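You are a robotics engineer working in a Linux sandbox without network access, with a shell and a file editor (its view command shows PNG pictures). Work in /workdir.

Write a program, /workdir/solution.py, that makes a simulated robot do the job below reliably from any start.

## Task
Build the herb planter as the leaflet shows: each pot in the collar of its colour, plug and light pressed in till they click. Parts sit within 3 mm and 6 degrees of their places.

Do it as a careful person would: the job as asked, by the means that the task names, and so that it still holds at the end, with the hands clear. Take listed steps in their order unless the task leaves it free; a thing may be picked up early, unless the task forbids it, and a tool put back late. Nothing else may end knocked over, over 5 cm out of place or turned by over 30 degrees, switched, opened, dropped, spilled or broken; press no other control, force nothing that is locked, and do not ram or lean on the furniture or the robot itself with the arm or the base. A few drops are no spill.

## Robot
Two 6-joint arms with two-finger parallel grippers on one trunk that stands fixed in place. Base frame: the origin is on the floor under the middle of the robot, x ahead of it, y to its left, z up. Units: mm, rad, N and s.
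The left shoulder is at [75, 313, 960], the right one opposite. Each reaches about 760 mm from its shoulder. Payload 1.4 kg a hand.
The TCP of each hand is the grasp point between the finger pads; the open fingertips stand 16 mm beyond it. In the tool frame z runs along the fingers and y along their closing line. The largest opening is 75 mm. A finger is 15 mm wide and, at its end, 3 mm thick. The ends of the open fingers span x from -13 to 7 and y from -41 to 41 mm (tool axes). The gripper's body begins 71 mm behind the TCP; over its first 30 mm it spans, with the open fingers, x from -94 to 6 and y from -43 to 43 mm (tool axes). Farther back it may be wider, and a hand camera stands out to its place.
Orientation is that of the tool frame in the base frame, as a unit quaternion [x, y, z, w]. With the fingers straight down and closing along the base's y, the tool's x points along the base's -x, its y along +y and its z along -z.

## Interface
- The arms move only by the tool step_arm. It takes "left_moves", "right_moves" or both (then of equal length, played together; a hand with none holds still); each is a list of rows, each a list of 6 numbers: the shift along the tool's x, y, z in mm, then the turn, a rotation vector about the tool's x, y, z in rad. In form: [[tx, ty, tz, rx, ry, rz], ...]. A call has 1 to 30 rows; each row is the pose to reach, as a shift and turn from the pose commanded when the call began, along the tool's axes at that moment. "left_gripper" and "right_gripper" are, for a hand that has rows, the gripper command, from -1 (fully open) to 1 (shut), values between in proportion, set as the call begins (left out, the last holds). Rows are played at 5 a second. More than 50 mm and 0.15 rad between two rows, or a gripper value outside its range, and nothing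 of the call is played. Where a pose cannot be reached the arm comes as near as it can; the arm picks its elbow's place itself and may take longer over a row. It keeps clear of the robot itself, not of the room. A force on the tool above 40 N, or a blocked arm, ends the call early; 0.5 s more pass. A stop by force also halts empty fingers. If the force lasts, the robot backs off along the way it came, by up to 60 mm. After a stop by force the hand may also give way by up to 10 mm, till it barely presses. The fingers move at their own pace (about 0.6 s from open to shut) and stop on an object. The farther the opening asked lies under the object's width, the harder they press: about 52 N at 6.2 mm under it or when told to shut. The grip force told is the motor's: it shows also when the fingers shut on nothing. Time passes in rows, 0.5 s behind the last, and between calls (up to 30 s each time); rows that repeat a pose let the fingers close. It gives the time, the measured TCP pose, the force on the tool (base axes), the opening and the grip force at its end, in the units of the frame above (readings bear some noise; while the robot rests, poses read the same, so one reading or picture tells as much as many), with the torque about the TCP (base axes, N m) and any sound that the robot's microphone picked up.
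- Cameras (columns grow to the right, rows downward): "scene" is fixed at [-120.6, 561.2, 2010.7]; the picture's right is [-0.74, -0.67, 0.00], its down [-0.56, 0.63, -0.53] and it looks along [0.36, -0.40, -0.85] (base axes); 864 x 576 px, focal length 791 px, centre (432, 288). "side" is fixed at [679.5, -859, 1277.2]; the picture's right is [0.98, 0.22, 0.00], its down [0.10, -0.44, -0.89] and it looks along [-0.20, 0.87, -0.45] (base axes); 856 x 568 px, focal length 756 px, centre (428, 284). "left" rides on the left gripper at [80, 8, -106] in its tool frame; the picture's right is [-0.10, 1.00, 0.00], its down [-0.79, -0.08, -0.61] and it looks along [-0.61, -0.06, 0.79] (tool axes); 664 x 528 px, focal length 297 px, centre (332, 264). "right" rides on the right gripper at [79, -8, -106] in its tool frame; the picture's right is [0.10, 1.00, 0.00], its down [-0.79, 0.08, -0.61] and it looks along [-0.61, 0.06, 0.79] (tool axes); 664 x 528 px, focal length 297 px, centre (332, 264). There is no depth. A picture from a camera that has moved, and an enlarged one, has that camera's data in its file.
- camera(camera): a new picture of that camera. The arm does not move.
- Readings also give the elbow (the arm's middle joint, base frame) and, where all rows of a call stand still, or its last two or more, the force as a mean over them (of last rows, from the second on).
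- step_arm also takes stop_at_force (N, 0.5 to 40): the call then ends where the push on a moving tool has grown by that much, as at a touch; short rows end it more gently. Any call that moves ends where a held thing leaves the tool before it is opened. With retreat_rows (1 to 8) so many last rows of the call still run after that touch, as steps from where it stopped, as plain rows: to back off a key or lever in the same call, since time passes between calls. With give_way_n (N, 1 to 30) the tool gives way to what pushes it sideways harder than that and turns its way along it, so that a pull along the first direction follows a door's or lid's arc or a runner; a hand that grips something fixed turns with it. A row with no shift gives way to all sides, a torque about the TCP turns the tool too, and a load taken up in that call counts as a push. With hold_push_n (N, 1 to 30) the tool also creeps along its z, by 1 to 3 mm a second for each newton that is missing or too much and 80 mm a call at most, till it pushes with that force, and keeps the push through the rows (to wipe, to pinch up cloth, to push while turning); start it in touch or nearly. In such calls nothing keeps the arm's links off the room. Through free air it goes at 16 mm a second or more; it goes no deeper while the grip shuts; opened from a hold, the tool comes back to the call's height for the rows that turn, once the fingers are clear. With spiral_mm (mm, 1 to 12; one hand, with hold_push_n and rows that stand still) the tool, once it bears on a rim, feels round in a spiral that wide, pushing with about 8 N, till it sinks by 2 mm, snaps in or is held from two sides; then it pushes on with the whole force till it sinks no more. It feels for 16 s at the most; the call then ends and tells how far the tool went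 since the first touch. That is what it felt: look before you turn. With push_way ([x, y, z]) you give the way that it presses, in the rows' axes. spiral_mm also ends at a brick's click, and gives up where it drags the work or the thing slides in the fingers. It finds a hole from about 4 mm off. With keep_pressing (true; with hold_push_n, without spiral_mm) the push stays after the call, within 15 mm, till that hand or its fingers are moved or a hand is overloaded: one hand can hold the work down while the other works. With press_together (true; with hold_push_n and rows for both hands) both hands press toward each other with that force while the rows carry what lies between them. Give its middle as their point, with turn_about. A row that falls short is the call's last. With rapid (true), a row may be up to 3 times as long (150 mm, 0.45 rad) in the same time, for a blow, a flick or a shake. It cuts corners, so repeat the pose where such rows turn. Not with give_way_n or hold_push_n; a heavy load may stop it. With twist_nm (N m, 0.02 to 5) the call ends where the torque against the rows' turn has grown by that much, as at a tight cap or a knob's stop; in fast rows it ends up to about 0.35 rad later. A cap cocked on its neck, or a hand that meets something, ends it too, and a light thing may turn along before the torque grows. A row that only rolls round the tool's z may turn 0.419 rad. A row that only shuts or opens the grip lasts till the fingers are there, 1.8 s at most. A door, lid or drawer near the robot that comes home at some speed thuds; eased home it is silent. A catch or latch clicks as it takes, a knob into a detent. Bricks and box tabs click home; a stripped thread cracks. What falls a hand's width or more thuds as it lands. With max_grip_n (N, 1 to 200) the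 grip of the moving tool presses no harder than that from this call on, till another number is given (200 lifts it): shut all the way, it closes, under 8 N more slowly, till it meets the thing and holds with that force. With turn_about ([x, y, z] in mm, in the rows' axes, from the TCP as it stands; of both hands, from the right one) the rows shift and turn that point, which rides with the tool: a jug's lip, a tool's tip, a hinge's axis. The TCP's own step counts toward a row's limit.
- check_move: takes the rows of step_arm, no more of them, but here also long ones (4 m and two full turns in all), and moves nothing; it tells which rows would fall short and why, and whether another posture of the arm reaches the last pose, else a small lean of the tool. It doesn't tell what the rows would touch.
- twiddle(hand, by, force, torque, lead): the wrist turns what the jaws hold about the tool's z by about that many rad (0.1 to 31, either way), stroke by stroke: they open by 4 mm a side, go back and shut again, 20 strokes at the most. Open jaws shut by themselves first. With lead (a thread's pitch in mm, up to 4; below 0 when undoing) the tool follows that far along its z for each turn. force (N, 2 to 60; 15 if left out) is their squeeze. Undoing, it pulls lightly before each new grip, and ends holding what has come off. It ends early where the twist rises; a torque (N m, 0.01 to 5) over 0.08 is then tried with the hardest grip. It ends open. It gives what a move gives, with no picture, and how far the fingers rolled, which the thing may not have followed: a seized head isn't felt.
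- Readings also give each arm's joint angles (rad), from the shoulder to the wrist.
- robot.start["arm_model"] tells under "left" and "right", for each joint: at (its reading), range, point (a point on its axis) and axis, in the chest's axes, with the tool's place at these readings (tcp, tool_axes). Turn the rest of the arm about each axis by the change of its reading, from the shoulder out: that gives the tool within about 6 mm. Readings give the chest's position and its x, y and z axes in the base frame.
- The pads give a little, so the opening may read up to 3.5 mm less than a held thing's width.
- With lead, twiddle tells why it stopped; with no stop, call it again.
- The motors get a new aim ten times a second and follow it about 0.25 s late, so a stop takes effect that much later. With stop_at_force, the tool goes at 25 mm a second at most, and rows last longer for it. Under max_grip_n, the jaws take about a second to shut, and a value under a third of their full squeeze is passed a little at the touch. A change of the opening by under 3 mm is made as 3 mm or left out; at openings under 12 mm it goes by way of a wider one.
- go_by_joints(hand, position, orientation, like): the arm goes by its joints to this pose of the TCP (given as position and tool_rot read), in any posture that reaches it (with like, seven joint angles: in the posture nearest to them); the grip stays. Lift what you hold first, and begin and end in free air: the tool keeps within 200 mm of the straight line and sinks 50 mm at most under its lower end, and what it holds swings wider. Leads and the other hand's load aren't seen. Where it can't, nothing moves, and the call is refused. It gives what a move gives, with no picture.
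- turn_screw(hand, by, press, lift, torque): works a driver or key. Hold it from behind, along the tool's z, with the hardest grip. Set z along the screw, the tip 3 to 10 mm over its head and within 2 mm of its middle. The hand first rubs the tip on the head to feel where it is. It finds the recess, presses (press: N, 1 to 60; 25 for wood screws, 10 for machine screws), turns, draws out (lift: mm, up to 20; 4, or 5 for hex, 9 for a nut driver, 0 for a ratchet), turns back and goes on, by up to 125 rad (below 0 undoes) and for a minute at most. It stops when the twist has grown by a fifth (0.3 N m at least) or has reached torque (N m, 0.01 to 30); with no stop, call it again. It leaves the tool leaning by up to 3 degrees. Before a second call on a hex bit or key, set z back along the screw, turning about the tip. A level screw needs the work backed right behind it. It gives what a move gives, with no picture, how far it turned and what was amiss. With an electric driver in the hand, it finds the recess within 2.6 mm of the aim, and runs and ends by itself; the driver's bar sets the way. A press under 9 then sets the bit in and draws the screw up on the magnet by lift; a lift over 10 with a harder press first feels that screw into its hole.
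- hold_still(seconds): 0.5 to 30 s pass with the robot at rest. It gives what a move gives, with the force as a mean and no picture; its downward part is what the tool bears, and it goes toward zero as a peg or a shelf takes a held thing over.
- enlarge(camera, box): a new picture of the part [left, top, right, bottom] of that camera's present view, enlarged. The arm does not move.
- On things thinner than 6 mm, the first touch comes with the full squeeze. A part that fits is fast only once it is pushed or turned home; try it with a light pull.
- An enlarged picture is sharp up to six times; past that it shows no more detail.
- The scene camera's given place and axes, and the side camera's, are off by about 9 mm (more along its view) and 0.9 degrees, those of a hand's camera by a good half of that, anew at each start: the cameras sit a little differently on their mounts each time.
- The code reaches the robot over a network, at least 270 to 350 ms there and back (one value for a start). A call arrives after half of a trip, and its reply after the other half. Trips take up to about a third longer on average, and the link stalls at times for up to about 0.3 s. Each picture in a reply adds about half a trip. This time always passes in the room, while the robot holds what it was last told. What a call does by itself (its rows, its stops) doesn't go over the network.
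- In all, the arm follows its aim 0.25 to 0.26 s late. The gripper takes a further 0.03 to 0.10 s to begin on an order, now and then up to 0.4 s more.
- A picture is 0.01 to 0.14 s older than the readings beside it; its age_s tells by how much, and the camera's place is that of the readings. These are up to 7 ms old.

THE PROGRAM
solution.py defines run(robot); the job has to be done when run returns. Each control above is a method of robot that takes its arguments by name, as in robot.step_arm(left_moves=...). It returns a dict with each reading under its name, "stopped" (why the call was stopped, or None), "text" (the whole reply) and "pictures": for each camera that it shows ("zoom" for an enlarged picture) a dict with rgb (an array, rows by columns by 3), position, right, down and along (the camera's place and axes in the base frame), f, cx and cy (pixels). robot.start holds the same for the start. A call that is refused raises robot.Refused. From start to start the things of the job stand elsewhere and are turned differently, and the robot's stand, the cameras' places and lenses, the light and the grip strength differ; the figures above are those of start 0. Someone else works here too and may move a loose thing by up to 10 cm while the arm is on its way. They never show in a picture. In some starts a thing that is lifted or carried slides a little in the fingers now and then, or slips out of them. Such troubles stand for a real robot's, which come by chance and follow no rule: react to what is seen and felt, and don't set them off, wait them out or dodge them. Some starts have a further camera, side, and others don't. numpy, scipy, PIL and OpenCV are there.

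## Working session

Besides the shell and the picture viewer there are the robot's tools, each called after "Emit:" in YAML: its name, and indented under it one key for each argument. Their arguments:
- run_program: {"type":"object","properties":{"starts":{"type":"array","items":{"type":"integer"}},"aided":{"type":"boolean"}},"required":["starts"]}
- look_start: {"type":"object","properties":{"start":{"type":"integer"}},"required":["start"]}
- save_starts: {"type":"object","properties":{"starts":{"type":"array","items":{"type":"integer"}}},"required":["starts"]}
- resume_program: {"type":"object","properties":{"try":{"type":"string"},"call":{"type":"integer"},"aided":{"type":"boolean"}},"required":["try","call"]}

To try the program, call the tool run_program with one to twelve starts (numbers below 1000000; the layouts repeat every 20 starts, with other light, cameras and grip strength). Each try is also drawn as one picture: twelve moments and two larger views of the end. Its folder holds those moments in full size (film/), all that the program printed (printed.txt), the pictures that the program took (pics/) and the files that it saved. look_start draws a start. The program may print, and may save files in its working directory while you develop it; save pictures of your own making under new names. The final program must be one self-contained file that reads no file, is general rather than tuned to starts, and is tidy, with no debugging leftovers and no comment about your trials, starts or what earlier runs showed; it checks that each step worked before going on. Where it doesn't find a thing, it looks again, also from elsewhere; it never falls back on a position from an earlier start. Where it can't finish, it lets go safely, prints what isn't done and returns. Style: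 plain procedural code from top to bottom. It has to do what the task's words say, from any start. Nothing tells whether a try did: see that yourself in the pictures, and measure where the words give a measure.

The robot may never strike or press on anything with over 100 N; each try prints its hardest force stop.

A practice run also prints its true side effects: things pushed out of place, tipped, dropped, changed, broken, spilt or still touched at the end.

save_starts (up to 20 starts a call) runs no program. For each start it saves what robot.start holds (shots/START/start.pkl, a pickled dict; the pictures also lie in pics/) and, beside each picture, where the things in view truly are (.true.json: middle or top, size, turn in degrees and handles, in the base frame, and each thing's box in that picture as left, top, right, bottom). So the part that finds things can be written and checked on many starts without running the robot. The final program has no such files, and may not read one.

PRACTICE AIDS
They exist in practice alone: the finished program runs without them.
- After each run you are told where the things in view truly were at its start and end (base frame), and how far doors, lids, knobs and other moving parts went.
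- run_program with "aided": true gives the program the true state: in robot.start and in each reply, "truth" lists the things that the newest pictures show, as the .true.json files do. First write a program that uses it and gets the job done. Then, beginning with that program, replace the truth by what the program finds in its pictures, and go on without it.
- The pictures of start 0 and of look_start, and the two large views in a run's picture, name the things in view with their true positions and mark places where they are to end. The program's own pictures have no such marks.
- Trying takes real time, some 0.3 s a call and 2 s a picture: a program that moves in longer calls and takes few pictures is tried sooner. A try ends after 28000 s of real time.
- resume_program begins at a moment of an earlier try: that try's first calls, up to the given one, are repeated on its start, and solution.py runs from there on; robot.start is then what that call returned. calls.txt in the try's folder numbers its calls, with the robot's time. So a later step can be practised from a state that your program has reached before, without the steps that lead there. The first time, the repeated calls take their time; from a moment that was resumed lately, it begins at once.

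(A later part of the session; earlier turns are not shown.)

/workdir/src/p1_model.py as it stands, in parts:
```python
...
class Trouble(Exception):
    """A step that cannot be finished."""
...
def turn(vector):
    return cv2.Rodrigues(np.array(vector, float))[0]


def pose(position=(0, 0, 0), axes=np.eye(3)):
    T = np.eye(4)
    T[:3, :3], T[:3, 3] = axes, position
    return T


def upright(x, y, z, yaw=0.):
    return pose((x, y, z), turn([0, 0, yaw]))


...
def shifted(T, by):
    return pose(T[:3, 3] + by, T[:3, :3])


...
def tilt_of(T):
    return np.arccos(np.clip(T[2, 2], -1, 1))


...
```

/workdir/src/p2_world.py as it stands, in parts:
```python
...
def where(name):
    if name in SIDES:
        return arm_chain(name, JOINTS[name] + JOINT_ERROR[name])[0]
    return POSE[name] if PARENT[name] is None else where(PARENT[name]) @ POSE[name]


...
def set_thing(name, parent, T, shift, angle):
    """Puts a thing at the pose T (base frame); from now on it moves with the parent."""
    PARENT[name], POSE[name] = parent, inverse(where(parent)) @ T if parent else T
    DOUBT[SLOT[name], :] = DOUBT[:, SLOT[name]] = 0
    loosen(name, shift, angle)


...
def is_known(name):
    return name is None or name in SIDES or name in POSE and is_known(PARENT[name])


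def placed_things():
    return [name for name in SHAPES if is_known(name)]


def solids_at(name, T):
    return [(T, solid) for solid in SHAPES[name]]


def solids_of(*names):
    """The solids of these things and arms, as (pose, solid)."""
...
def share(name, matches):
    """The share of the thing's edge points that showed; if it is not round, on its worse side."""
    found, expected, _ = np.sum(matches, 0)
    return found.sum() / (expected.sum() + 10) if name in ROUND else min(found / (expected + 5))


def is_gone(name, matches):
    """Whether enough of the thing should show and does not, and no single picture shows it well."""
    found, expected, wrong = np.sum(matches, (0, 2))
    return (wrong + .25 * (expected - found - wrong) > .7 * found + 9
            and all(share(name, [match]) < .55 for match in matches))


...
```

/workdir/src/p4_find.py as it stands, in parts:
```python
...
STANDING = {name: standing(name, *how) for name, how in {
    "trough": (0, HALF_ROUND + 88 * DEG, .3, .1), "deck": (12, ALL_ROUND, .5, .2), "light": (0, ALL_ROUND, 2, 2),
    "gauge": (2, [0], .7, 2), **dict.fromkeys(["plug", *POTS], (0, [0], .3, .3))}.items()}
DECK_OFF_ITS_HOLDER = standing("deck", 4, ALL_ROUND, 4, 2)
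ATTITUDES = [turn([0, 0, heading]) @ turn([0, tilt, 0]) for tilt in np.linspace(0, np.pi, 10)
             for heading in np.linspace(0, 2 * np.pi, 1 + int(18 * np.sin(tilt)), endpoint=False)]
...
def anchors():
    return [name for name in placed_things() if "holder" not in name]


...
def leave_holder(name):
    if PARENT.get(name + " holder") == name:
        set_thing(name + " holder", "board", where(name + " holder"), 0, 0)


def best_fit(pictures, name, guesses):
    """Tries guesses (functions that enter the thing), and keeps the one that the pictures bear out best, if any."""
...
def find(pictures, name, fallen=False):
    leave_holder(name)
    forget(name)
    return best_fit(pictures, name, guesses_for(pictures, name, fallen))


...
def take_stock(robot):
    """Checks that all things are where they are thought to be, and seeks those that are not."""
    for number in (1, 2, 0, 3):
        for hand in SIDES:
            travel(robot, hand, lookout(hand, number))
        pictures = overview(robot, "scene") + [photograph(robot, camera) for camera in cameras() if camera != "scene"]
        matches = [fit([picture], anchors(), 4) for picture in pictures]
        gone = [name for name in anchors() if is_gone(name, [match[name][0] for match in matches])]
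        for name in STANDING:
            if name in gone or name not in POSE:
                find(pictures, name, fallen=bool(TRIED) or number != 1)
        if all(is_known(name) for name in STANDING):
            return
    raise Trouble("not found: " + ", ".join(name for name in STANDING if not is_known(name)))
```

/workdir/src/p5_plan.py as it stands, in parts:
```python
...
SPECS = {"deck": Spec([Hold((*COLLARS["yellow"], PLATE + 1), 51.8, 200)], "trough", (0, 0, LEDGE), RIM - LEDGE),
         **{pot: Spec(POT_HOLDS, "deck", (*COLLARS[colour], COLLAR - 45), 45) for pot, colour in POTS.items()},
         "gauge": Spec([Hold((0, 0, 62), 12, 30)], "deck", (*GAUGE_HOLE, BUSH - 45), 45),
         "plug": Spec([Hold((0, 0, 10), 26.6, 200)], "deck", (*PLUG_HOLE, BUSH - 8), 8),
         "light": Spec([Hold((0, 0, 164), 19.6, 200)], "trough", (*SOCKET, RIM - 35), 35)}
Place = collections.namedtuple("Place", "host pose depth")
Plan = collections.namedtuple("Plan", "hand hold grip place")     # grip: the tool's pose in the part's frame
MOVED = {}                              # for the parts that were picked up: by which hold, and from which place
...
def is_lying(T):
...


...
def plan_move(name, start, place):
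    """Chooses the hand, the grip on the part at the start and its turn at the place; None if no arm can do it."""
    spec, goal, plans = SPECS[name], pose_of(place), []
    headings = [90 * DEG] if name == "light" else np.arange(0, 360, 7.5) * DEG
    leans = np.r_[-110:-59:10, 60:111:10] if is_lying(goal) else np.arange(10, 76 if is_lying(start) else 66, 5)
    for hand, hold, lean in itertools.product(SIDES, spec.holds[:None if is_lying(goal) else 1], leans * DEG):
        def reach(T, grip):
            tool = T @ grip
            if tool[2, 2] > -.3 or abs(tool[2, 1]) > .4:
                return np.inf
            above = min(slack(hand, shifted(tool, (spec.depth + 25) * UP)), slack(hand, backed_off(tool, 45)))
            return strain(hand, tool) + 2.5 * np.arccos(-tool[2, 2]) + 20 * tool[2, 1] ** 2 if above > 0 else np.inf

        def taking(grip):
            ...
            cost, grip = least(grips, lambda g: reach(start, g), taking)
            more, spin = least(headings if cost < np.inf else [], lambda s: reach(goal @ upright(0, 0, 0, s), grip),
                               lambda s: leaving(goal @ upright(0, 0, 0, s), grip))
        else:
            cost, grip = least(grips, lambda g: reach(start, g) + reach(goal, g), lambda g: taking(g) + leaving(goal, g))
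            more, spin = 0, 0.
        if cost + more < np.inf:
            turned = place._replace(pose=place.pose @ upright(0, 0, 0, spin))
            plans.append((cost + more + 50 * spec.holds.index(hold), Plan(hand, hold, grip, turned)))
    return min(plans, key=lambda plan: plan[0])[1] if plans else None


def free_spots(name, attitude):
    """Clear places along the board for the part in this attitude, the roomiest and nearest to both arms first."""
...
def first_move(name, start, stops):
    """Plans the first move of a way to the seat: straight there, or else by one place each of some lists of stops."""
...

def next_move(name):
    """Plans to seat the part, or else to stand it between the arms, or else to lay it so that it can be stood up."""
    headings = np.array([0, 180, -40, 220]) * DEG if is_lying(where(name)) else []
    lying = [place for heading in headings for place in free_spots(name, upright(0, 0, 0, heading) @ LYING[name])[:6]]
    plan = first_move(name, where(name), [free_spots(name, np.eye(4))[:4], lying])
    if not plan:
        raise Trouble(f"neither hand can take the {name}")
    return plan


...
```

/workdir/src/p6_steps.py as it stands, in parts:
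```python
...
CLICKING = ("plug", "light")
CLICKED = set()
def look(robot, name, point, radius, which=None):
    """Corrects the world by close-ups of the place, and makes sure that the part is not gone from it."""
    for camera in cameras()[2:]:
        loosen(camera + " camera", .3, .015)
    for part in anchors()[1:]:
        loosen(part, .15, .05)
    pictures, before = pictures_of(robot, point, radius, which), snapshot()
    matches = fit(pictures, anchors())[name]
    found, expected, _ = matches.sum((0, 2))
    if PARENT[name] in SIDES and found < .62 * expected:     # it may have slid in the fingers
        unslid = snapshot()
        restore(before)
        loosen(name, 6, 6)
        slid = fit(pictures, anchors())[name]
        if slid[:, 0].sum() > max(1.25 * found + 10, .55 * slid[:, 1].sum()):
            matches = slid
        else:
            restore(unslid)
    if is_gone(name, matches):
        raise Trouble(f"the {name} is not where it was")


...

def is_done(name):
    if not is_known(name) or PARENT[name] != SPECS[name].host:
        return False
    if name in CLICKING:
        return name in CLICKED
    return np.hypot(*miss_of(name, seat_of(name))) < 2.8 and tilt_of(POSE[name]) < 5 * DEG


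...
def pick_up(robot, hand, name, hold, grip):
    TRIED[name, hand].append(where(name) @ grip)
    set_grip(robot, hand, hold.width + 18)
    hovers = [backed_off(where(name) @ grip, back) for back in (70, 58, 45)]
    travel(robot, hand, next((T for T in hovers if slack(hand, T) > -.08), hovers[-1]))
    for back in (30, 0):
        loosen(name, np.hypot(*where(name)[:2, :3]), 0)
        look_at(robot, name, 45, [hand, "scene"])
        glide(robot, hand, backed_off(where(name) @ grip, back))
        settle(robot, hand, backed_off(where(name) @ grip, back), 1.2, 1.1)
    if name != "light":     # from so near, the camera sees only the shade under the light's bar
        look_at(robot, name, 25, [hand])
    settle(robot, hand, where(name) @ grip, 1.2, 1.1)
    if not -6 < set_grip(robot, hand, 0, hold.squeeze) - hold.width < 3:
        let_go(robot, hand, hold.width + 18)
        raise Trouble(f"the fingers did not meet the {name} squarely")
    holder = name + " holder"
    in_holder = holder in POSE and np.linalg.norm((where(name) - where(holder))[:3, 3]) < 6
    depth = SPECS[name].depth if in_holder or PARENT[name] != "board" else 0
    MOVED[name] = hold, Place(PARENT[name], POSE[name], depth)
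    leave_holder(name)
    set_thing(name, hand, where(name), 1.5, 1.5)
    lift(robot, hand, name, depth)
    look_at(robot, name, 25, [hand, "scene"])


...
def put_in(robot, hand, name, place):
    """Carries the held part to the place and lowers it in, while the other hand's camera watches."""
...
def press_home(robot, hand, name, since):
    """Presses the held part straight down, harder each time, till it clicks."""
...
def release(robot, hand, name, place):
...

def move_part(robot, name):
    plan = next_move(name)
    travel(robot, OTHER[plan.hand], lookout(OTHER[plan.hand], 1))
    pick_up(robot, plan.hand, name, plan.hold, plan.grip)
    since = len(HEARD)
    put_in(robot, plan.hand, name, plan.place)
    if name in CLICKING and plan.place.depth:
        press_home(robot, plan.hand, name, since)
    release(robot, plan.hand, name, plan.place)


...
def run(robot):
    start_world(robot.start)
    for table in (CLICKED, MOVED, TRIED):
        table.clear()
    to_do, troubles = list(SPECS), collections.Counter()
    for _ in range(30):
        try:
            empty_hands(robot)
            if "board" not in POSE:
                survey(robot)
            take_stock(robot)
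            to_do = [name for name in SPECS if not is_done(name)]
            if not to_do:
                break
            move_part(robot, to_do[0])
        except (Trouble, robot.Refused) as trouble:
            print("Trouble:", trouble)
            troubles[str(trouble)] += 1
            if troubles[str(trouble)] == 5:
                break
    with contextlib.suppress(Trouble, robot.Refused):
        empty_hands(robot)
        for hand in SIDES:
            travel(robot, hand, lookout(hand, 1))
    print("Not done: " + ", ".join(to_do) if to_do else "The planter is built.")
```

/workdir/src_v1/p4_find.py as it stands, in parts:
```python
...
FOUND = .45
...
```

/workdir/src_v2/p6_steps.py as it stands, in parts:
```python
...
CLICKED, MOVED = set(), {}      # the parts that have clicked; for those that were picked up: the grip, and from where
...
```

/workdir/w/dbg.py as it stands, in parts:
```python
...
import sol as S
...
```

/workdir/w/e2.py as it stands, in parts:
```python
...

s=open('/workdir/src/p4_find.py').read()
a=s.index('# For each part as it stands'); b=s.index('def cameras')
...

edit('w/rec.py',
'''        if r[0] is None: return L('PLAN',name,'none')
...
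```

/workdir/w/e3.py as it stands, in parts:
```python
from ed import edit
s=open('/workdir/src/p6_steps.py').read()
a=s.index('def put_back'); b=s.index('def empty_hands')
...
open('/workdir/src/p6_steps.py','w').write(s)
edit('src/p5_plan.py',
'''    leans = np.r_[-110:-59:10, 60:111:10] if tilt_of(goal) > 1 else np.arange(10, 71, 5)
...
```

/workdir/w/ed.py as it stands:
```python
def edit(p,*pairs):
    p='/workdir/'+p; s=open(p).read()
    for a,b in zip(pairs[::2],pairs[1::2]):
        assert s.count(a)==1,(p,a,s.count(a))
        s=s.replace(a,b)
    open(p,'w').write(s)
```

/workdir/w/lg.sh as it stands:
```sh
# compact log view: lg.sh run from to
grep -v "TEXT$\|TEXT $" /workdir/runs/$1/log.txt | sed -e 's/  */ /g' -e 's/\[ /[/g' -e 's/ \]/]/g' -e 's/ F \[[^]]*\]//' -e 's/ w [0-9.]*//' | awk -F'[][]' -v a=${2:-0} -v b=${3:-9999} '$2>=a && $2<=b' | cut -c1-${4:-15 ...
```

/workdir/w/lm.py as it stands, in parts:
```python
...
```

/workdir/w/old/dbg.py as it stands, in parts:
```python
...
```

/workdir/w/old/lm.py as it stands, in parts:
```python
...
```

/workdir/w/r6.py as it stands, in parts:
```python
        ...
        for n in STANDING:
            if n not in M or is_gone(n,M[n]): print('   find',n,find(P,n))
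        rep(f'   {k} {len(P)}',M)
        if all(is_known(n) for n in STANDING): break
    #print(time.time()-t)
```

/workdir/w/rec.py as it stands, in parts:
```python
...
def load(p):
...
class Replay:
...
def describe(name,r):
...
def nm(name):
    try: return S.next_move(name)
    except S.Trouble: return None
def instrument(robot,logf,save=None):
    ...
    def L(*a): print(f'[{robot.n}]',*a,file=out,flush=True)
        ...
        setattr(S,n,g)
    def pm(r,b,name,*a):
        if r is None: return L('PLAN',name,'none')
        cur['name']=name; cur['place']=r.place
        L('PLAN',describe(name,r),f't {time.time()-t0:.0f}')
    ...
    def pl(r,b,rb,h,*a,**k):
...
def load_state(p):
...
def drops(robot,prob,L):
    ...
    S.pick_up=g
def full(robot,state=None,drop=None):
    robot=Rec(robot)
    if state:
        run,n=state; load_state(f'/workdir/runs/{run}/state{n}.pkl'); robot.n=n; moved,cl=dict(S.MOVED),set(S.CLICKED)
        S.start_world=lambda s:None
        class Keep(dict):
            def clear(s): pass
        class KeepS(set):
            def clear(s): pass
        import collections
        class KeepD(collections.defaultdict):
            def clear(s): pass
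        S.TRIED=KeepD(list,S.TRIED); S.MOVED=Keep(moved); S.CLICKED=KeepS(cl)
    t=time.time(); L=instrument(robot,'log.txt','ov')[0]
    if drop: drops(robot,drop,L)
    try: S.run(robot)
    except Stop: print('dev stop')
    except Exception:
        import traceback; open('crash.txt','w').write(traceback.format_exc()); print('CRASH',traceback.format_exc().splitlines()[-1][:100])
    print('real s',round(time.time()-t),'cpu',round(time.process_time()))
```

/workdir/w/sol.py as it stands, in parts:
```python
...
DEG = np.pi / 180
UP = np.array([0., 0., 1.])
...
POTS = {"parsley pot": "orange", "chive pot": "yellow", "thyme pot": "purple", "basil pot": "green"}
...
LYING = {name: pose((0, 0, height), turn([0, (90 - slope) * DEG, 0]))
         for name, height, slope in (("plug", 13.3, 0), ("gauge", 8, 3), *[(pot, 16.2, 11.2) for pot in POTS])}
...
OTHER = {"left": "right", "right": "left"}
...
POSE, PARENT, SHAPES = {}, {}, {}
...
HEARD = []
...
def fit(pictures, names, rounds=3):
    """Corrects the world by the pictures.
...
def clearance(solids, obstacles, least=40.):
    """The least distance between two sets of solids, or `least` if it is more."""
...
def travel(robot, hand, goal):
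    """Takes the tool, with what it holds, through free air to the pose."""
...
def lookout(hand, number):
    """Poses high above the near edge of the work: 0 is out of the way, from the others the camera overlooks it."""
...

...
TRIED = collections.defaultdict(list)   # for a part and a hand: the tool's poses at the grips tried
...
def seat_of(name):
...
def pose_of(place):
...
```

View /workdir/w/a.png

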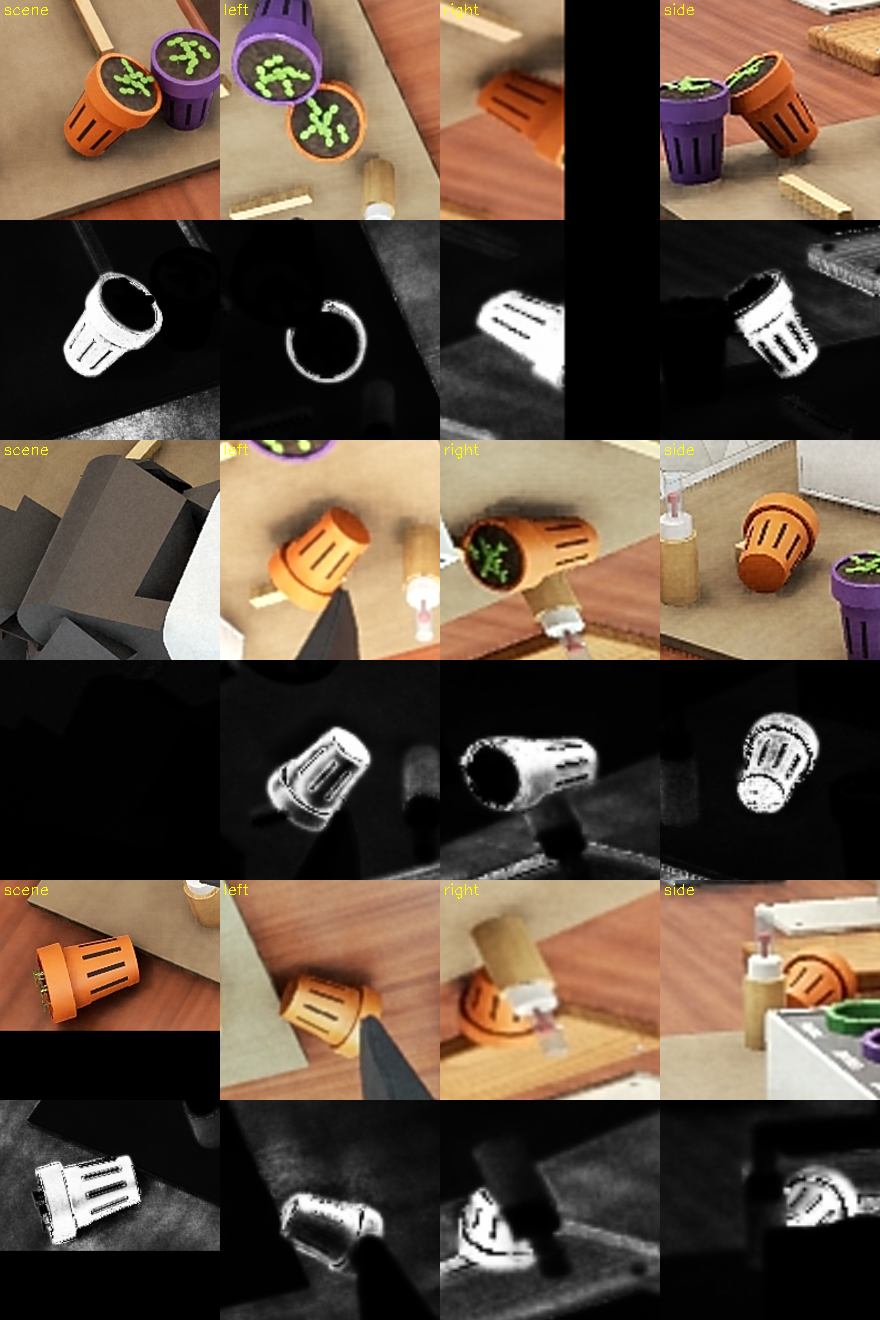

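```bash
cd /workdir/w; python - <<'E'
from ed import edit
edit('src/p5_plan.py',
'''Plan = collections.namedtuple("Plan", "hand hold grip place")''','''Plan = collections.namedtuple("Plan", "name hand hold grip place")''',
'''    leans = np.r_[-110:-59:10, 60:111:10] if is_lying(goal) else np.arange(10, 76 if is_lying(start) else 66, 5)
''','''    if is_lying(goal):
        leans = np.outer((1, -1), np.arange(60, 111, 10) + 45 * (tilt_of(start) > 135 * DEG)).ravel()
    else:
        leans = np.arange(10, 76 if is_lying(start) else 66, 5)
''','Plan(hand, hold, grip, turned)','Plan(name, hand, hold, grip, turned)',
'''def next_move(name):
    """Plans to seat the part, or else to stand it between the arms, or else to lay it so that it can be stood up."""
    headings = np.array([0, 180, -40, 220]) * DEG if is_lying(where(name)) else []
    lying = [place for heading in headings for place in free_spots(name, upright(0, 0, 0, heading) @ LYING[name])[:6]]
    plan = first_move(name, where(name), [free_spots(name, np.eye(4))[:4], lying])
    if not plan:
        raise Trouble(f"neither hand can take the {name}")
    return plan
''','''def next_move(names):
    """Plans to seat one of the parts, or to stand it between the arms, or to lay it so that it can be stood up."""
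    for name in names:
        headings = np.array([0, 180, -40, 220]) * DEG if is_lying(where(name)) else []
        lying = [place for heading in headings for place in free_spots(name, upright(0, 0, 0, heading) @ LYING[name])[:6]]
        plan = first_move(name, where(name), [free_spots(name, np.eye(4))[:4], lying])
        if plan:
            return plan
    raise Trouble("neither hand can take the " + " or the ".join(names))
''')
edit('src/p6_steps.py','''    holder = name + " holder"
    in_holder = holder in POSE and np.linalg.norm((where(name) - where(holder))[:3, 3]) < 6
    depth = SPECS[name].depth if in_holder or PARENT[name] != "board" else 0
''','''    depth = sunk_by(name)
''','''def is_done(name):''','''def sunk_by(name):
    """How far the part has to rise to be free of what it sticks in."""
    others = solids_of(*[other for other in placed_things() if other not in (name, "board")])
    return next((up for up in range(0, 60, 2) if clearance(solids_at(name, shifted(where(name), (up + 3) * UP)), others, 2) > 1), 0)


def is_done(name):''',
'''def move_part(robot, name):
    plan = next_move(name)
    travel(robot, OTHER[plan.hand], lookout(OTHER[plan.hand], 1))
    pick_up(robot, plan.hand, name, plan.hold, plan.grip)
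    since = len(HEARD)
    put_in(robot, plan.hand, name, plan.place)
    if name in CLICKING and plan.place.depth:
        press_home(robot, plan.hand, name, since)
    release(robot, plan.hand, name, plan.place)
''','''def move_part(robot, name, hand, hold, grip, place):
    travel(robot, OTHER[hand], lookout(OTHER[hand], 1))
    pick_up(robot, hand, name, hold, grip)
    since = len(HEARD)
    put_in(robot, hand, name, place)
    if name in CLICKING and place.depth:
        press_home(robot, hand, name, since)
    release(robot, hand, name, place)
''','''            move_part(robot, to_do[0])
''','''            step = [name for name in to_do if name in POTS] if to_do[0] in POTS else to_do[:1]
            move_part(robot, *next_move(step))
''')
edit('w/rec.py','''    def pm(r,b,name,*a):
        if r is None: return L('PLAN',name,'none')
        cur['name']=name;''','''    def pm(r,b,names,*a):
        name=cur['name']=r.name;''','try: return S.next_move(name)','try: return S.next_move([name])')
E
sh mk.sh; cat k7.py; cat k3.py
```

```text
import rec,sol as S,numpy as np,time
rec.load_state('/workdir/runs/039_start74/state122.pkl'); name='parsley pot'
t=time.time(); p=rec.nm(name); print(p and rec.describe(name,p),round(time.time()-t))
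import rec,sol as S,numpy as np,re,time,sys,glob
for run in sys.argv[1].split(','):
    run=f'/workdir/runs/{run}'
    t=open(run+'/log.txt').read()
    for name in S.SPECS:
        if 'PLAN '+name not in t or len(sys.argv)>2 and name[:3] not in sys.argv[2]: continue
        i=t.index('PLAN '+name); n=int(re.findall(r'STATE (\d+)',t[:i])[-1]); 
        if n==0:
            n=int(re.findall(r'STATE (\d+)',t[i:])[0]); rec.load_state(f'{run}/state{n}.pkl'); S.set_thing('deck','board',S.where('board')@S.upright(-245,0,12,np.pi/2),1,1)
        else: rec.load_state(f'{run}/state{n}.pkl')
        t0=time.time()
        p=rec.nm(name)
        print(run[-7:],p and rec.describe(name,p),f'{time.time()-t0:.0f}s',flush=True)
```

```bash
cd /workdir/w; cat > k8.py <<'E'
import rec,sol as S,numpy as np,time,sys
D=S.DEG
def flip(h): return S.pose((0,0,h),S.turn([np.pi,0,0]))
C=[('042_start86',160,'parsley pot',(466,412,-11),flip(60)),('042_start86',160,'parsley pot',(505,277,8),S.pose((0,0,0),S.turn([0,-30*D,0]))),
('042_start86',160,'parsley pot',(520,270,0),flip(60)),('042_start81',151,'chive pot',(450,-270,0),flip(60)),('042_start81',151,'plug',(505,-320,0),flip(21.2)),
('042_start81',151,'plug',(505,-300,0),S.upright(0,0,0,.5)@S.LYING['plug']),('042_start86',160,'plug',(480,-250,0),flip(21.2)),('042_start81',151,'basil pot',(470,-400,0),flip(60))]
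for run,n,name,p,A in C[int(sys.argv[1])::2]:
    rec.load_state(f'/workdir/runs/{run}/state{n}.pkl'); S.TRIED.clear()
    S.set_thing(name,'board',S.upright(p[0],p[1],S.where('board')[2,3]+p[2])@A,1,1); print(run[-2:],name,p,'sunk',[S.sunk_by(k) for k in S.SPECS])
    for k in range(5):
        t=time.time(); pl=rec.nm(name); print('   ',pl and rec.describe(name,pl),pl and S.pose_of(pl.place)[:3,3].round(),round(time.time()-t),'s',flush=True)
        if not pl or pl.place.host!='board': break
        S.set_thing(name,'board',S.pose_of(pl.place),1,1)
E
(timeout 550 python k8.py 0 > o0 2>&1 & timeout 550 python k8.py 1 > o1 2>&1; wait); cat o0 o1
```

```text
86 parsley pot (466, 412, -11) sunk [8, 0, 0, 0, 0, 44, 0, 34]
    parsley pot left w51 | head -68 lean 55 top -83 | head -90 lean 46 top -90 to board [444. -16. 778.] 2 s
    parsley pot right w51 | head 80 lean 34 top -90 | head 15 lean 45 to deck [ 584. -143.  793.] 1 s
86 parsley pot (520, 270, 0) sunk [8, 0, 0, 0, 0, 44, 0, 34]
    parsley pot left w38 | head -83 lean 55 top -83 | head -90 lean 46 top -90 to board [444. -16. 778.] 3 s
    parsley pot right w51 | head 80 lean 34 top -90 | head 15 lean 45 to deck [ 584. -143.  793.] 1 s
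81 plug (505, -320, 0) sunk [8, 0, 0, 0, 0, 44, 0, 34]
    None None 19 s
86 plug (480, -250, 0) sunk [8, 0, 0, 0, 0, 44, 0, 34]
    plug right w27 | head -38 lean 65 top -83 | head -75 lean 26 top -90 to board [444. -76. 775.] 5 s
    plug right w27 | head 90 lean 25 top -90 | head 7 lean 65 to deck [ 564. -206.  825.] 1 s
86 parsley pot (505, 277, 8) sunk [8, 14, 0, 2, 0, 44, 0, 34]
    parsley pot left w51 | head 0 lean 45 | head -30 lean 15 to board [444. -16. 762.] 3 s
    parsley pot right w51 | head 30 lean 25 | head 15 lean 25 to deck [ 584. -143.  793.] 3 s
81 chive pot (450, -270, 0) sunk [8, 0, 0, 0, 0, 44, 0, 34]
    chive pot right w51 | head -45 lean 65 top -154 | head -68 lean 39 top -90 to board [ 444. -129.  778.] 8 s
    chive pot right w51 | head 75 lean 25 top -90 | head 22 lean 56 to deck [585. -76. 793.] 1 s
81 plug (505, -300, 0) sunk [8, 0, 0, 0, 0, 44, 0, 34]
    None None 3 s
81 basil pot (470, -400, 0) sunk [8, 0, 0, 0, 0, 44, 0, 34]
    basil pot right w51 | head 30 lean 65 top -154 | head -68 lean 39 top -90 to board [ 444. -129.  778.] 6 s
    basil pot right w51 | head 64 lean 15 top -90 | head 37 lean 66 to deck [585.  54. 794.] 1 s
```

```bash
cd /workdir/w; (timeout 570 python r6.py 028_start0 028_start25 028_start26 028_start27 028_start28 028_start29 > o0 2>&1 & timeout 570 python r6.py 028_start3 028_start30 028_start31 028_start33 028_start34 028_start35 > o1 2>&1; wait); cat o0 o1 | cut -c1-150
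```

```text
start0 s tro:1 dec:3 bas:3 chi:3 thy:5 par:3 plu:3 gau:5 lig:2
   0 5 tro:2/81 dec:3/52 bas:2/83 chi:3/83 thy:4/72 par:3/70 plu:2/85 gau:4/68 lig:1/73
start25 s tro:6 dec:5 bas:5 chi:4 thy:4 par:5 plu:5 gau:7 lig:6
   0 5 tro:6/84 dec:5/57 bas:5/80 chi:5/83 thy:5/76 par:5/73 plu:5/81 gau:6/64 lig:6/74
start26 s tro:0 dec:1 bas:4 chi:4 thy:2 par:1 plu:4 gau:3 lig:2
   0 5 tro:1/89 dec:1/62 bas:4/84 chi:4/80 thy:2/81 par:1/73 plu:3/81 gau:2/59 lig:2/74
start27 s tro:1 dec:2 bas:5 chi:4 thy:3 par:2 plu:4 gau:3 lig:3
   0 5 tro:2/87 dec:1/56 bas:4/83 chi:4/84 thy:2/74 par:2/74 plu:4/83 gau:2/64 lig:2/72
start28 s tro:1 dec:1 bas:4 chi:3 thy:1 par:0 plu:4 gau:3 lig:--
   find light True
   0 5 tro:2/81 dec:1/67 bas:4/77 chi:3/78 thy:1/81 par:1/69 plu:3/85 gau:1/57 lig:3
start29 s tro:0 dec:2 bas:1 chi:1 thy:2 par:2 plu:1 gau:4 lig:1
   0 5 tro:1/76 dec:2/61 bas:1/79 chi:1/76 thy:2/83 par:2/69 plu:1/87 gau:4/66 lig:1/77
start3 s tro:0 dec:0 bas:0 chi:0 thy:1 par:1 plu:0 gau:3 lig:2
   0 5 tro:0/82 dec:1/71 bas:0/83 chi:0/77 thy:1/88 par:0/71 plu:0/86 gau:1/55 lig:1/83
start30 s tro:1 dec:4 bas:3 chi:3 thy:5 par:4 plu:2 gau:-- lig:2
   find gauge True
   0 5 tro:2/81 dec:3/53 bas:3/78 chi:3/81 thy:4/85 par:4/72 plu:2/85 gau:3 lig:1/83
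start31 s tro:1 dec:3 bas:3 chi:3 thy:4 par:3 plu:2 gau:6 lig:3
   0 5 tro:2/73 dec:3/65 bas:2/79 chi:3/80 thy:3/82 par:3/69 plu:2/85 gau:4/63 lig:1/77
start33 s tro:1 dec:3 bas:1 chi:1 thy:4 par:3 plu:1 gau:9 lig:2
   0 5 tro:2/89 dec:3/54 bas:1/81 chi:1/82 thy:4/75 par:3/70 plu:1/86 gau:9/19 lig:0/84
start34 s tro:1 dec:2 bas:1 chi:1 thy:3 par:2 plu:1 gau:5 lig:2
   0 5 tro:1/76 dec:2/54 bas:1/75 chi:1/80 thy:3/77 par:2/68 plu:1/80 gau:4/66 lig:1/72
start35 s tro:1 dec:0 bas:0 chi:0 thy:1 par:1 plu:0 gau:3 lig:3
   0 5 tro:0/83 dec:1/65 bas:0/86 chi:0/82 thy:1/79 par:1/70 plu:0/82 gau:0/57 lig:1/72
```

```bash
cd /workdir/w; python - <<'E'
from ed import edit
edit('src/p4_find.py','''        matches = [fit([picture], anchors(), 4) for picture in pictures]
        gone = [name for name in anchors() if is_gone(name, [match[name][0] for match in matches])]
        for name in STANDING:
            if name in gone or name not in POSE:
                find(pictures, name, fallen=bool(TRIED) or number != 1)
''','''        fits = [fit([picture], anchors(), 4) for picture in pictures]
        for name in STANDING:
            matches = [one[name][0] for one in fits]
            if name not in POSE or name in MISSED or is_gone(name, matches):
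                find(pictures, name, fallen=bool(TRIED) or number != 1)
            elif is_known(name) and share(name, matches) < FOUND:
                best_fit(pictures, name, [functools.partial(loosen, name, 5, 2)])
        MISSED.clear()
''','''ATTITUDES = [''','''MISSED = set()      # the parts that a close look did not bear out
ATTITUDES = [''')
edit('src/p6_steps.py','''    if is_gone(name, matches):
''','''    if is_gone(name, matches):
        MISSED.add(name)
''','(CLICKED, MOVED, TRIED)','(CLICKED, MISSED, MOVED, TRIED)')
edit('w/r6.py',"""print('   find',n,find(P,n))
""","""print('   find',n,find(P,n))
            elif share(n,M[n])<FOUND: print('   refit',n,best_fit(P,n,[functools.partial(loosen,n,5,2)]))
""")
edit('w/rec.py',"p[2]=24","p[2]=24 if name!='plug' else 45")
E
sh mk.sh; python r6.py 028_start33; cat > k9.py <<'E'
import rec,sol as S,numpy as np,time,sys
D=S.DEG
def flip(h): return S.pose((0,0,h),S.turn([np.pi,0,0]))
C=[((505,-320,0),flip(21.2))]+[((505,-300,0),S.upright(0,0,0,a*D)@S.LYING['plug']) for a in (0,45,90,135,180,-90)]+[((470,-200,0),flip(21.2))]
for p,A in C[int(sys.argv[1])::2]:
    name='plug'; rec.load_state('/workdir/runs/042_start81/state151.pkl'); S.TRIED.clear()
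    for k in (*S.POTS,'gauge'): S.leave_holder(k); S.set_thing(k,'deck',S.pose_of(S.seat_of(k)),1,1)
    S.set_thing(name,'board',S.upright(p[0],p[1],S.where('board')[2,3]+p[2])@A,1,1); print(name,p,A[:3,2].round(1),'sunk',[S.sunk_by(k) for k in S.SPECS])
    for k in range(5):
        t=time.time(); pl=rec.nm(name); print('   ',pl and rec.describe(name,pl),pl and S.pose_of(pl.place)[:3,3].round(),round(time.time()-t),'s',flush=True)
        if not pl or pl.place.host!='board': break
        S.set_thing(name,'board',S.pose_of(pl.place),1,1)
E
(timeout 450 python k9.py 0 > o0 2>&1 & timeout 450 python k9.py 1 > o1 2>&1; wait); cat o0 o1
```

```text
start33 s tro:1 dec:3 bas:1 chi:1 thy:4 par:3 plu:1 gau:9 lig:2
   refit gauge True
   0 5 tro:2/89 dec:3/54 bas:1/81 chi:1/82 thy:4/75 par:3/70 plu:1/86 gau:3/19 lig:0/84
plug (505, -320, 0) [ 0. -0. -1.] sunk [50, 44, 44, 44, 44, 44, 0, 34]
    plug right w27 | head -15 lean 55 top -154 | head -80 lean 36 top -90 to board [ 444. -249.  775.] 5 s
    plug right w27 | head 70 lean 21 top -90 | head 15 lean 71 to deck [ 565. -204.  825.] 1 s
plug (505, -300, 0) [0.7 0.7 0. ] sunk [50, 44, 44, 44, 44, 44, 0, 34]
    None None 3 s
plug (505, -300, 0) [-0.7  0.7  0. ] sunk [50, 44, 44, 44, 44, 44, 0, 34]
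    None None 4 s
plug (505, -300, 0) [ 0. -1.  0.] sunk [50, 44, 44, 44, 44, 44, 0, 34]
    None None 6 s
plug (505, -300, 0) [1. 0. 0.] sunk [50, 44, 44, 44, 44, 44, 0, 34]
    None None 3 s
plug (505, -300, 0) [0. 1. 0.] sunk [50, 44, 44, 44, 44, 44, 0, 34]
    None None 7 s
plug (505, -300, 0) [-1.  0.  0.] sunk [50, 44, 44, 44, 44, 44, 0, 34]
    plug right w27 | head 0 lean 20 top 180 | head 90 lean 20 top -90 to board [444. -69. 775.] 2 s
    plug right w27 | head 90 lean 30 top -90 | head 0 lean 61 to deck [ 565. -204.  825.] 1 s
plug (470, -200, 0) [ 0. -0. -1.] sunk [50, 44, 44, 44, 44, 44, 0, 34]
    plug right w27 | head 45 lean 55 top -154 | head -80 lean 36 top -90 to board [ 444. -249.  775.] 8 s
    plug right w27 | head 70 lean 21 top -90 | head 15 lean 71 to deck [ 565. -204.  825.] 1 s
```

```bash
cd /workdir/w; python - <<'E'
from ed import edit
edit('w/rec.py','def full(robot,state=None,drop=None):','def full(robot,state=None,drop=None,until=None):','''    if drop: drops(robot,drop,L)
''','''    if drop: drops(robot,drop,L)
    if until:
        ts=S.take_stock
        def ts2(r):
            ts(r)
            if S.is_done(until): raise Stop
        S.take_stock=ts2
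''')
E
cat > ../solution.py <<'E'
import sys; sys.path.insert(0,'/workdir/w')
import rec
def run(robot): rec.full(robot,('042_start86',160),until='parsley pot')
E
```

```text
(no output)
```

Emit:
resume_program:
  try: "042_start86"
  call: 160

```text
start 86: the program ran to its end; ended at 615 s after 96 calls; force stops 0; side effects: none; picture: runs/043_start86/film.png
truly, at the start (base frame, mm): pot deck middle [550.0, 175.0, 780.0], turned 0.0 degrees; basil net pot middle [430.0, -400.0, 791.0], turned -90.0 degrees; thyme net pot middle [425.0, 280.0, 791.0], turned -90.0 degrees; chive net pot middle [430.0, -315.0, 791.0], turned -90.0 degrees; parsley net pot middle [510.0, 280.0, 791.0], turned -90.0 degrees; water gauge middle [585.0, 280.0, 806.0], turned -90.0 degrees; filler plug middle [505.0, -320.0, 772.0], turned -90.0 degrees; planter light middle [597.0, -360.0, 851.0], turned -90.0 degrees
truly, at the end (base frame, mm): pot deck middle [581.0, -69.0, 830.0], turned -90.0 degrees; basil net pot middle [430.0, -400.0, 791.0], turned -90.0 degrees; thyme net pot middle [400.0, 277.0, 791.0], turned -93.0 degrees; chive net pot middle [430.0, -315.0, 791.0], turned -90.0 degrees; parsley net pot middle [580.0, -139.0, 822.0], turned -158.0 degrees; water gauge middle [585.0, 280.0, 806.0], turned -90.0 degrees; filler plug middle [505.0, -320.0, 772.0], turned -90.0 degrees; planter light middle [597.0, -360.0, 851.0], turned -90.0 degrees
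truly, parts that move: hand coffee mill crank turns from 0 (shut) to 360 (open) degrees: 0 at the start, 0 to 0 on the way, 0 at the end
[189] Trouble: the left arm fell short: stopped in row 8 (left hand): the held thing left the tool; the commanded pose is now the measured one
dev stop
real s 288 cpu 39
```

```bash
cd /workdir/w; sh lg.sh 043_start86 169 225 150 | grep -v "fit scsc\|fit sc \|fit si \|fit ri \|travel r"; grep -h -B1 -A3 "held thing" ../runs/043_start86/calls.txt | head; python - <<'E'
import rec,numpy as np
L=rec.load('/workdir/runs/042_start86/rec.pkl')
for n in (159,160):
    m,k,r=L[n]; print(n,{a:(b if 'moves' not in a else len(b)) for a,b in k.items()},r['clock'],r['left_position'],r['left_grip_width'],r['left_grip_force'])
print(np.array(L[160][1]['left_moves']).round(2)[:14])
E
```

```text
[169] fit le tro:168/191/0 dL [-1. -1.8 0.4]
[169] FIND parsley pot True [505.3 276.8 770.3 -41.7 2.1 147.4]
[169] STOCK done: ['deck']
[169] PLAN parsley pot left w51 | head -7 lean 45 | head -30 lean 15 to board t 29
[171] grip l (68.9,) 69.2 0.1
[172] travel l miss [2.8 1.4 7.9] 
[174] fit lesc dec:0/0/0 par:227/258/8 at [505.2 277. 770.2 -41.5 1.7 147.5] dL [0.4 2.6 -0.6]
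[175] glide l miss [0.7 0.4 1.9] 
[176] settle l miss [-0.4 0.9 0.4] 
[178] fit lesc dec:0/0/0 par:213/244/8 at [505.1 277. 770.1 -41.5 1.6 147.5] dL [0.3 -1.1 0.2]
[179] glide l miss [1.7 0.1 1.6] 
[181] settle l miss [-0.4 -0.1 0.5] 
[182] fit le dec:0/0/0 par:63/95/9 at [505.1 277. 770. -41.5 1.6 147.5] dL [-0.3 0.4 0.3]
[183] settle l miss [-0.2 0. -0.2] 
[184] grip l (0, 7) 49.8 7.1
[185] glide l miss [-4.3 -0.9 -4.1] inhand [2.5 1.9 63.8 164.8 55.8 -21.7] 
[186] settle l miss [-3. 0.6 -3.5] inhand [2.5 1.9 63.8 164.8 55.8 -21.7] 
[188] fit lesc dec:0/0/0 par:231/272/11 inhand [3.4 2.5 63.7 164.8 56. -23.7] dL [0.2 -0.9 -0.2]
[189] TEXT stopped in row 8 (left hand): the held thing left the tool; the commanded pose is now the measured one
[189] PRINT Trouble: the left arm fell short: stopped in row 8 (left hand): the held thing left the tool; the commanded pose is now the measured one
[189] STATE 189
[190] grip l (0, 7) 0.0 44.7
[191] grip l (37.5,) 38.0 0.0
[192] travel l miss [2.8 -2.4 -4.7] 
[198] fit le tro:164/187/0 dL [0. 0.3 0.2]
[198] FIND parsley pot True [459.3 285.2 762.2 0. 0.2 -90.2]
[198] FIND thyme pot True [407.9 275.5 762.1 0. -0. -90.2]
[198] STOCK done: ['deck']
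[198] PLAN parsley pot left w51 | head 37 lean 55 | head -38 lean 55 to deck t 117
[200] grip l (68.9,) 69.2 0.2
[201] travel l miss [4.3 -2.8 6.5] 
[203] fit lesc dec:0/0/0 par:251/302/14 at [459.6 285. 762.2 0. 0. -90.2] dL [-0.1 -0.5 0.1]
[204] glide l miss [0.7 -2.5 0.3] 
[207] settle l miss [-0.3 -0.2 0.1] 
[209] fit lesc dec:0/0/0 par:257/321/21 at [459.7 284. 762.4 -0. 0. -90.2] dL [0.5 -1.8 -0.9]
[210] glide l miss [-0. -1.4 -0.1] 
[211] settle l miss [-0.3 -0.1 -0.5] 
[212] fit le dec:0/0/0 par:64/70/0 at [459.6 283.9 762.2 0. -0. -90.2] dL [0. -0.4 -0.2]
[213] settle l miss [0.6 -0.1 1.] 
[214] grip l (0, 7) 49.8 7.5
[215] glide l miss [-3.3 0. -4.3] inhand [5.3 -5.7 61.5 -126.9 62.5 66.2] 
[216] settle l miss [-1.1 -0.7 -2.5] inhand [5.3 -5.7 61.5 -126.9 62.5 66.2] 
[218] fit lesc dec:0/0/0 par:260/283/8 inhand [4.3 -5.9 61.7 -127. 62.4 65.9] dL [-0.1 0. 0.3]
[220] travel l miss [0.4 5.2 -9.6] off [-1.1 -6.4 60.2 -1.4 -0.8 1.] 
[223] settle l miss [-0.7 1.6 -1.5] off [0.3 -1.8 68.5 -0.2 -0.2 0.] 
159 {'left_moves': 16, 'left_gripper': 1.0, 'max_grip_n': 7} 376.0 [503.1, 281.3, 826.3] 50.2 8.5
160 {'left_moves': 14} 380.6 [501.0, 280.7, 847.4] 21.7 0.0
[[ -2.23   9.67   4.49  -0.03  -0.01   0.01]
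 [ -5.43  -9.63  -9.42   0.02   0.    -0.01]
 [ -7.18   9.54   1.35  -0.03  -0.01   0.01]
 [-10.12  -9.83 -12.62   0.02   0.    -0.01]
 [-12.14   9.4   -1.79  -0.03  -0.01   0.01]
 [-14.81 -10.02 -15.83   0.02   0.    -0.01]
 [-17.09   9.26  -4.94  -0.03  -0.01   0.01]
 [-19.49 -10.21 -19.04   0.02   0.    -0.01]
 [-19.6    7.56  -7.53  -0.02  -0.01   0.01]
 [-19.59  -7.   -16.9    0.02   0.    -0.01]
 [-19.65   4.31  -9.58  -0.01  -0.     0.01]
 [-19.64  -3.78 -14.79   0.01   0.    -0.  ]
 [-19.67   1.07 -11.65  -0.01  -0.     0.  ]
 [-19.67  -0.55 -12.69  -0.    -0.     0.  ]]
```

```bash
cd /workdir; cat > solution.py <<'E'
import sys; sys.path.insert(0,'/workdir/w')
import rec
def run(robot): rec.full(robot)
E
cat > w/ev.py <<'E'
import sys,re,glob
for f in sorted(glob.glob(f'/workdir/runs/{sys.argv[1]}_*/log.txt')):
    t=open(f).read(); print(f.split('/')[-2],len(re.findall('PLAN',t)),'plans',re.findall(r'\[(\d+)\] FIND (\w+)[a-z ]* (True|False)',t)[9:])
E
```

```text
(no output)
```

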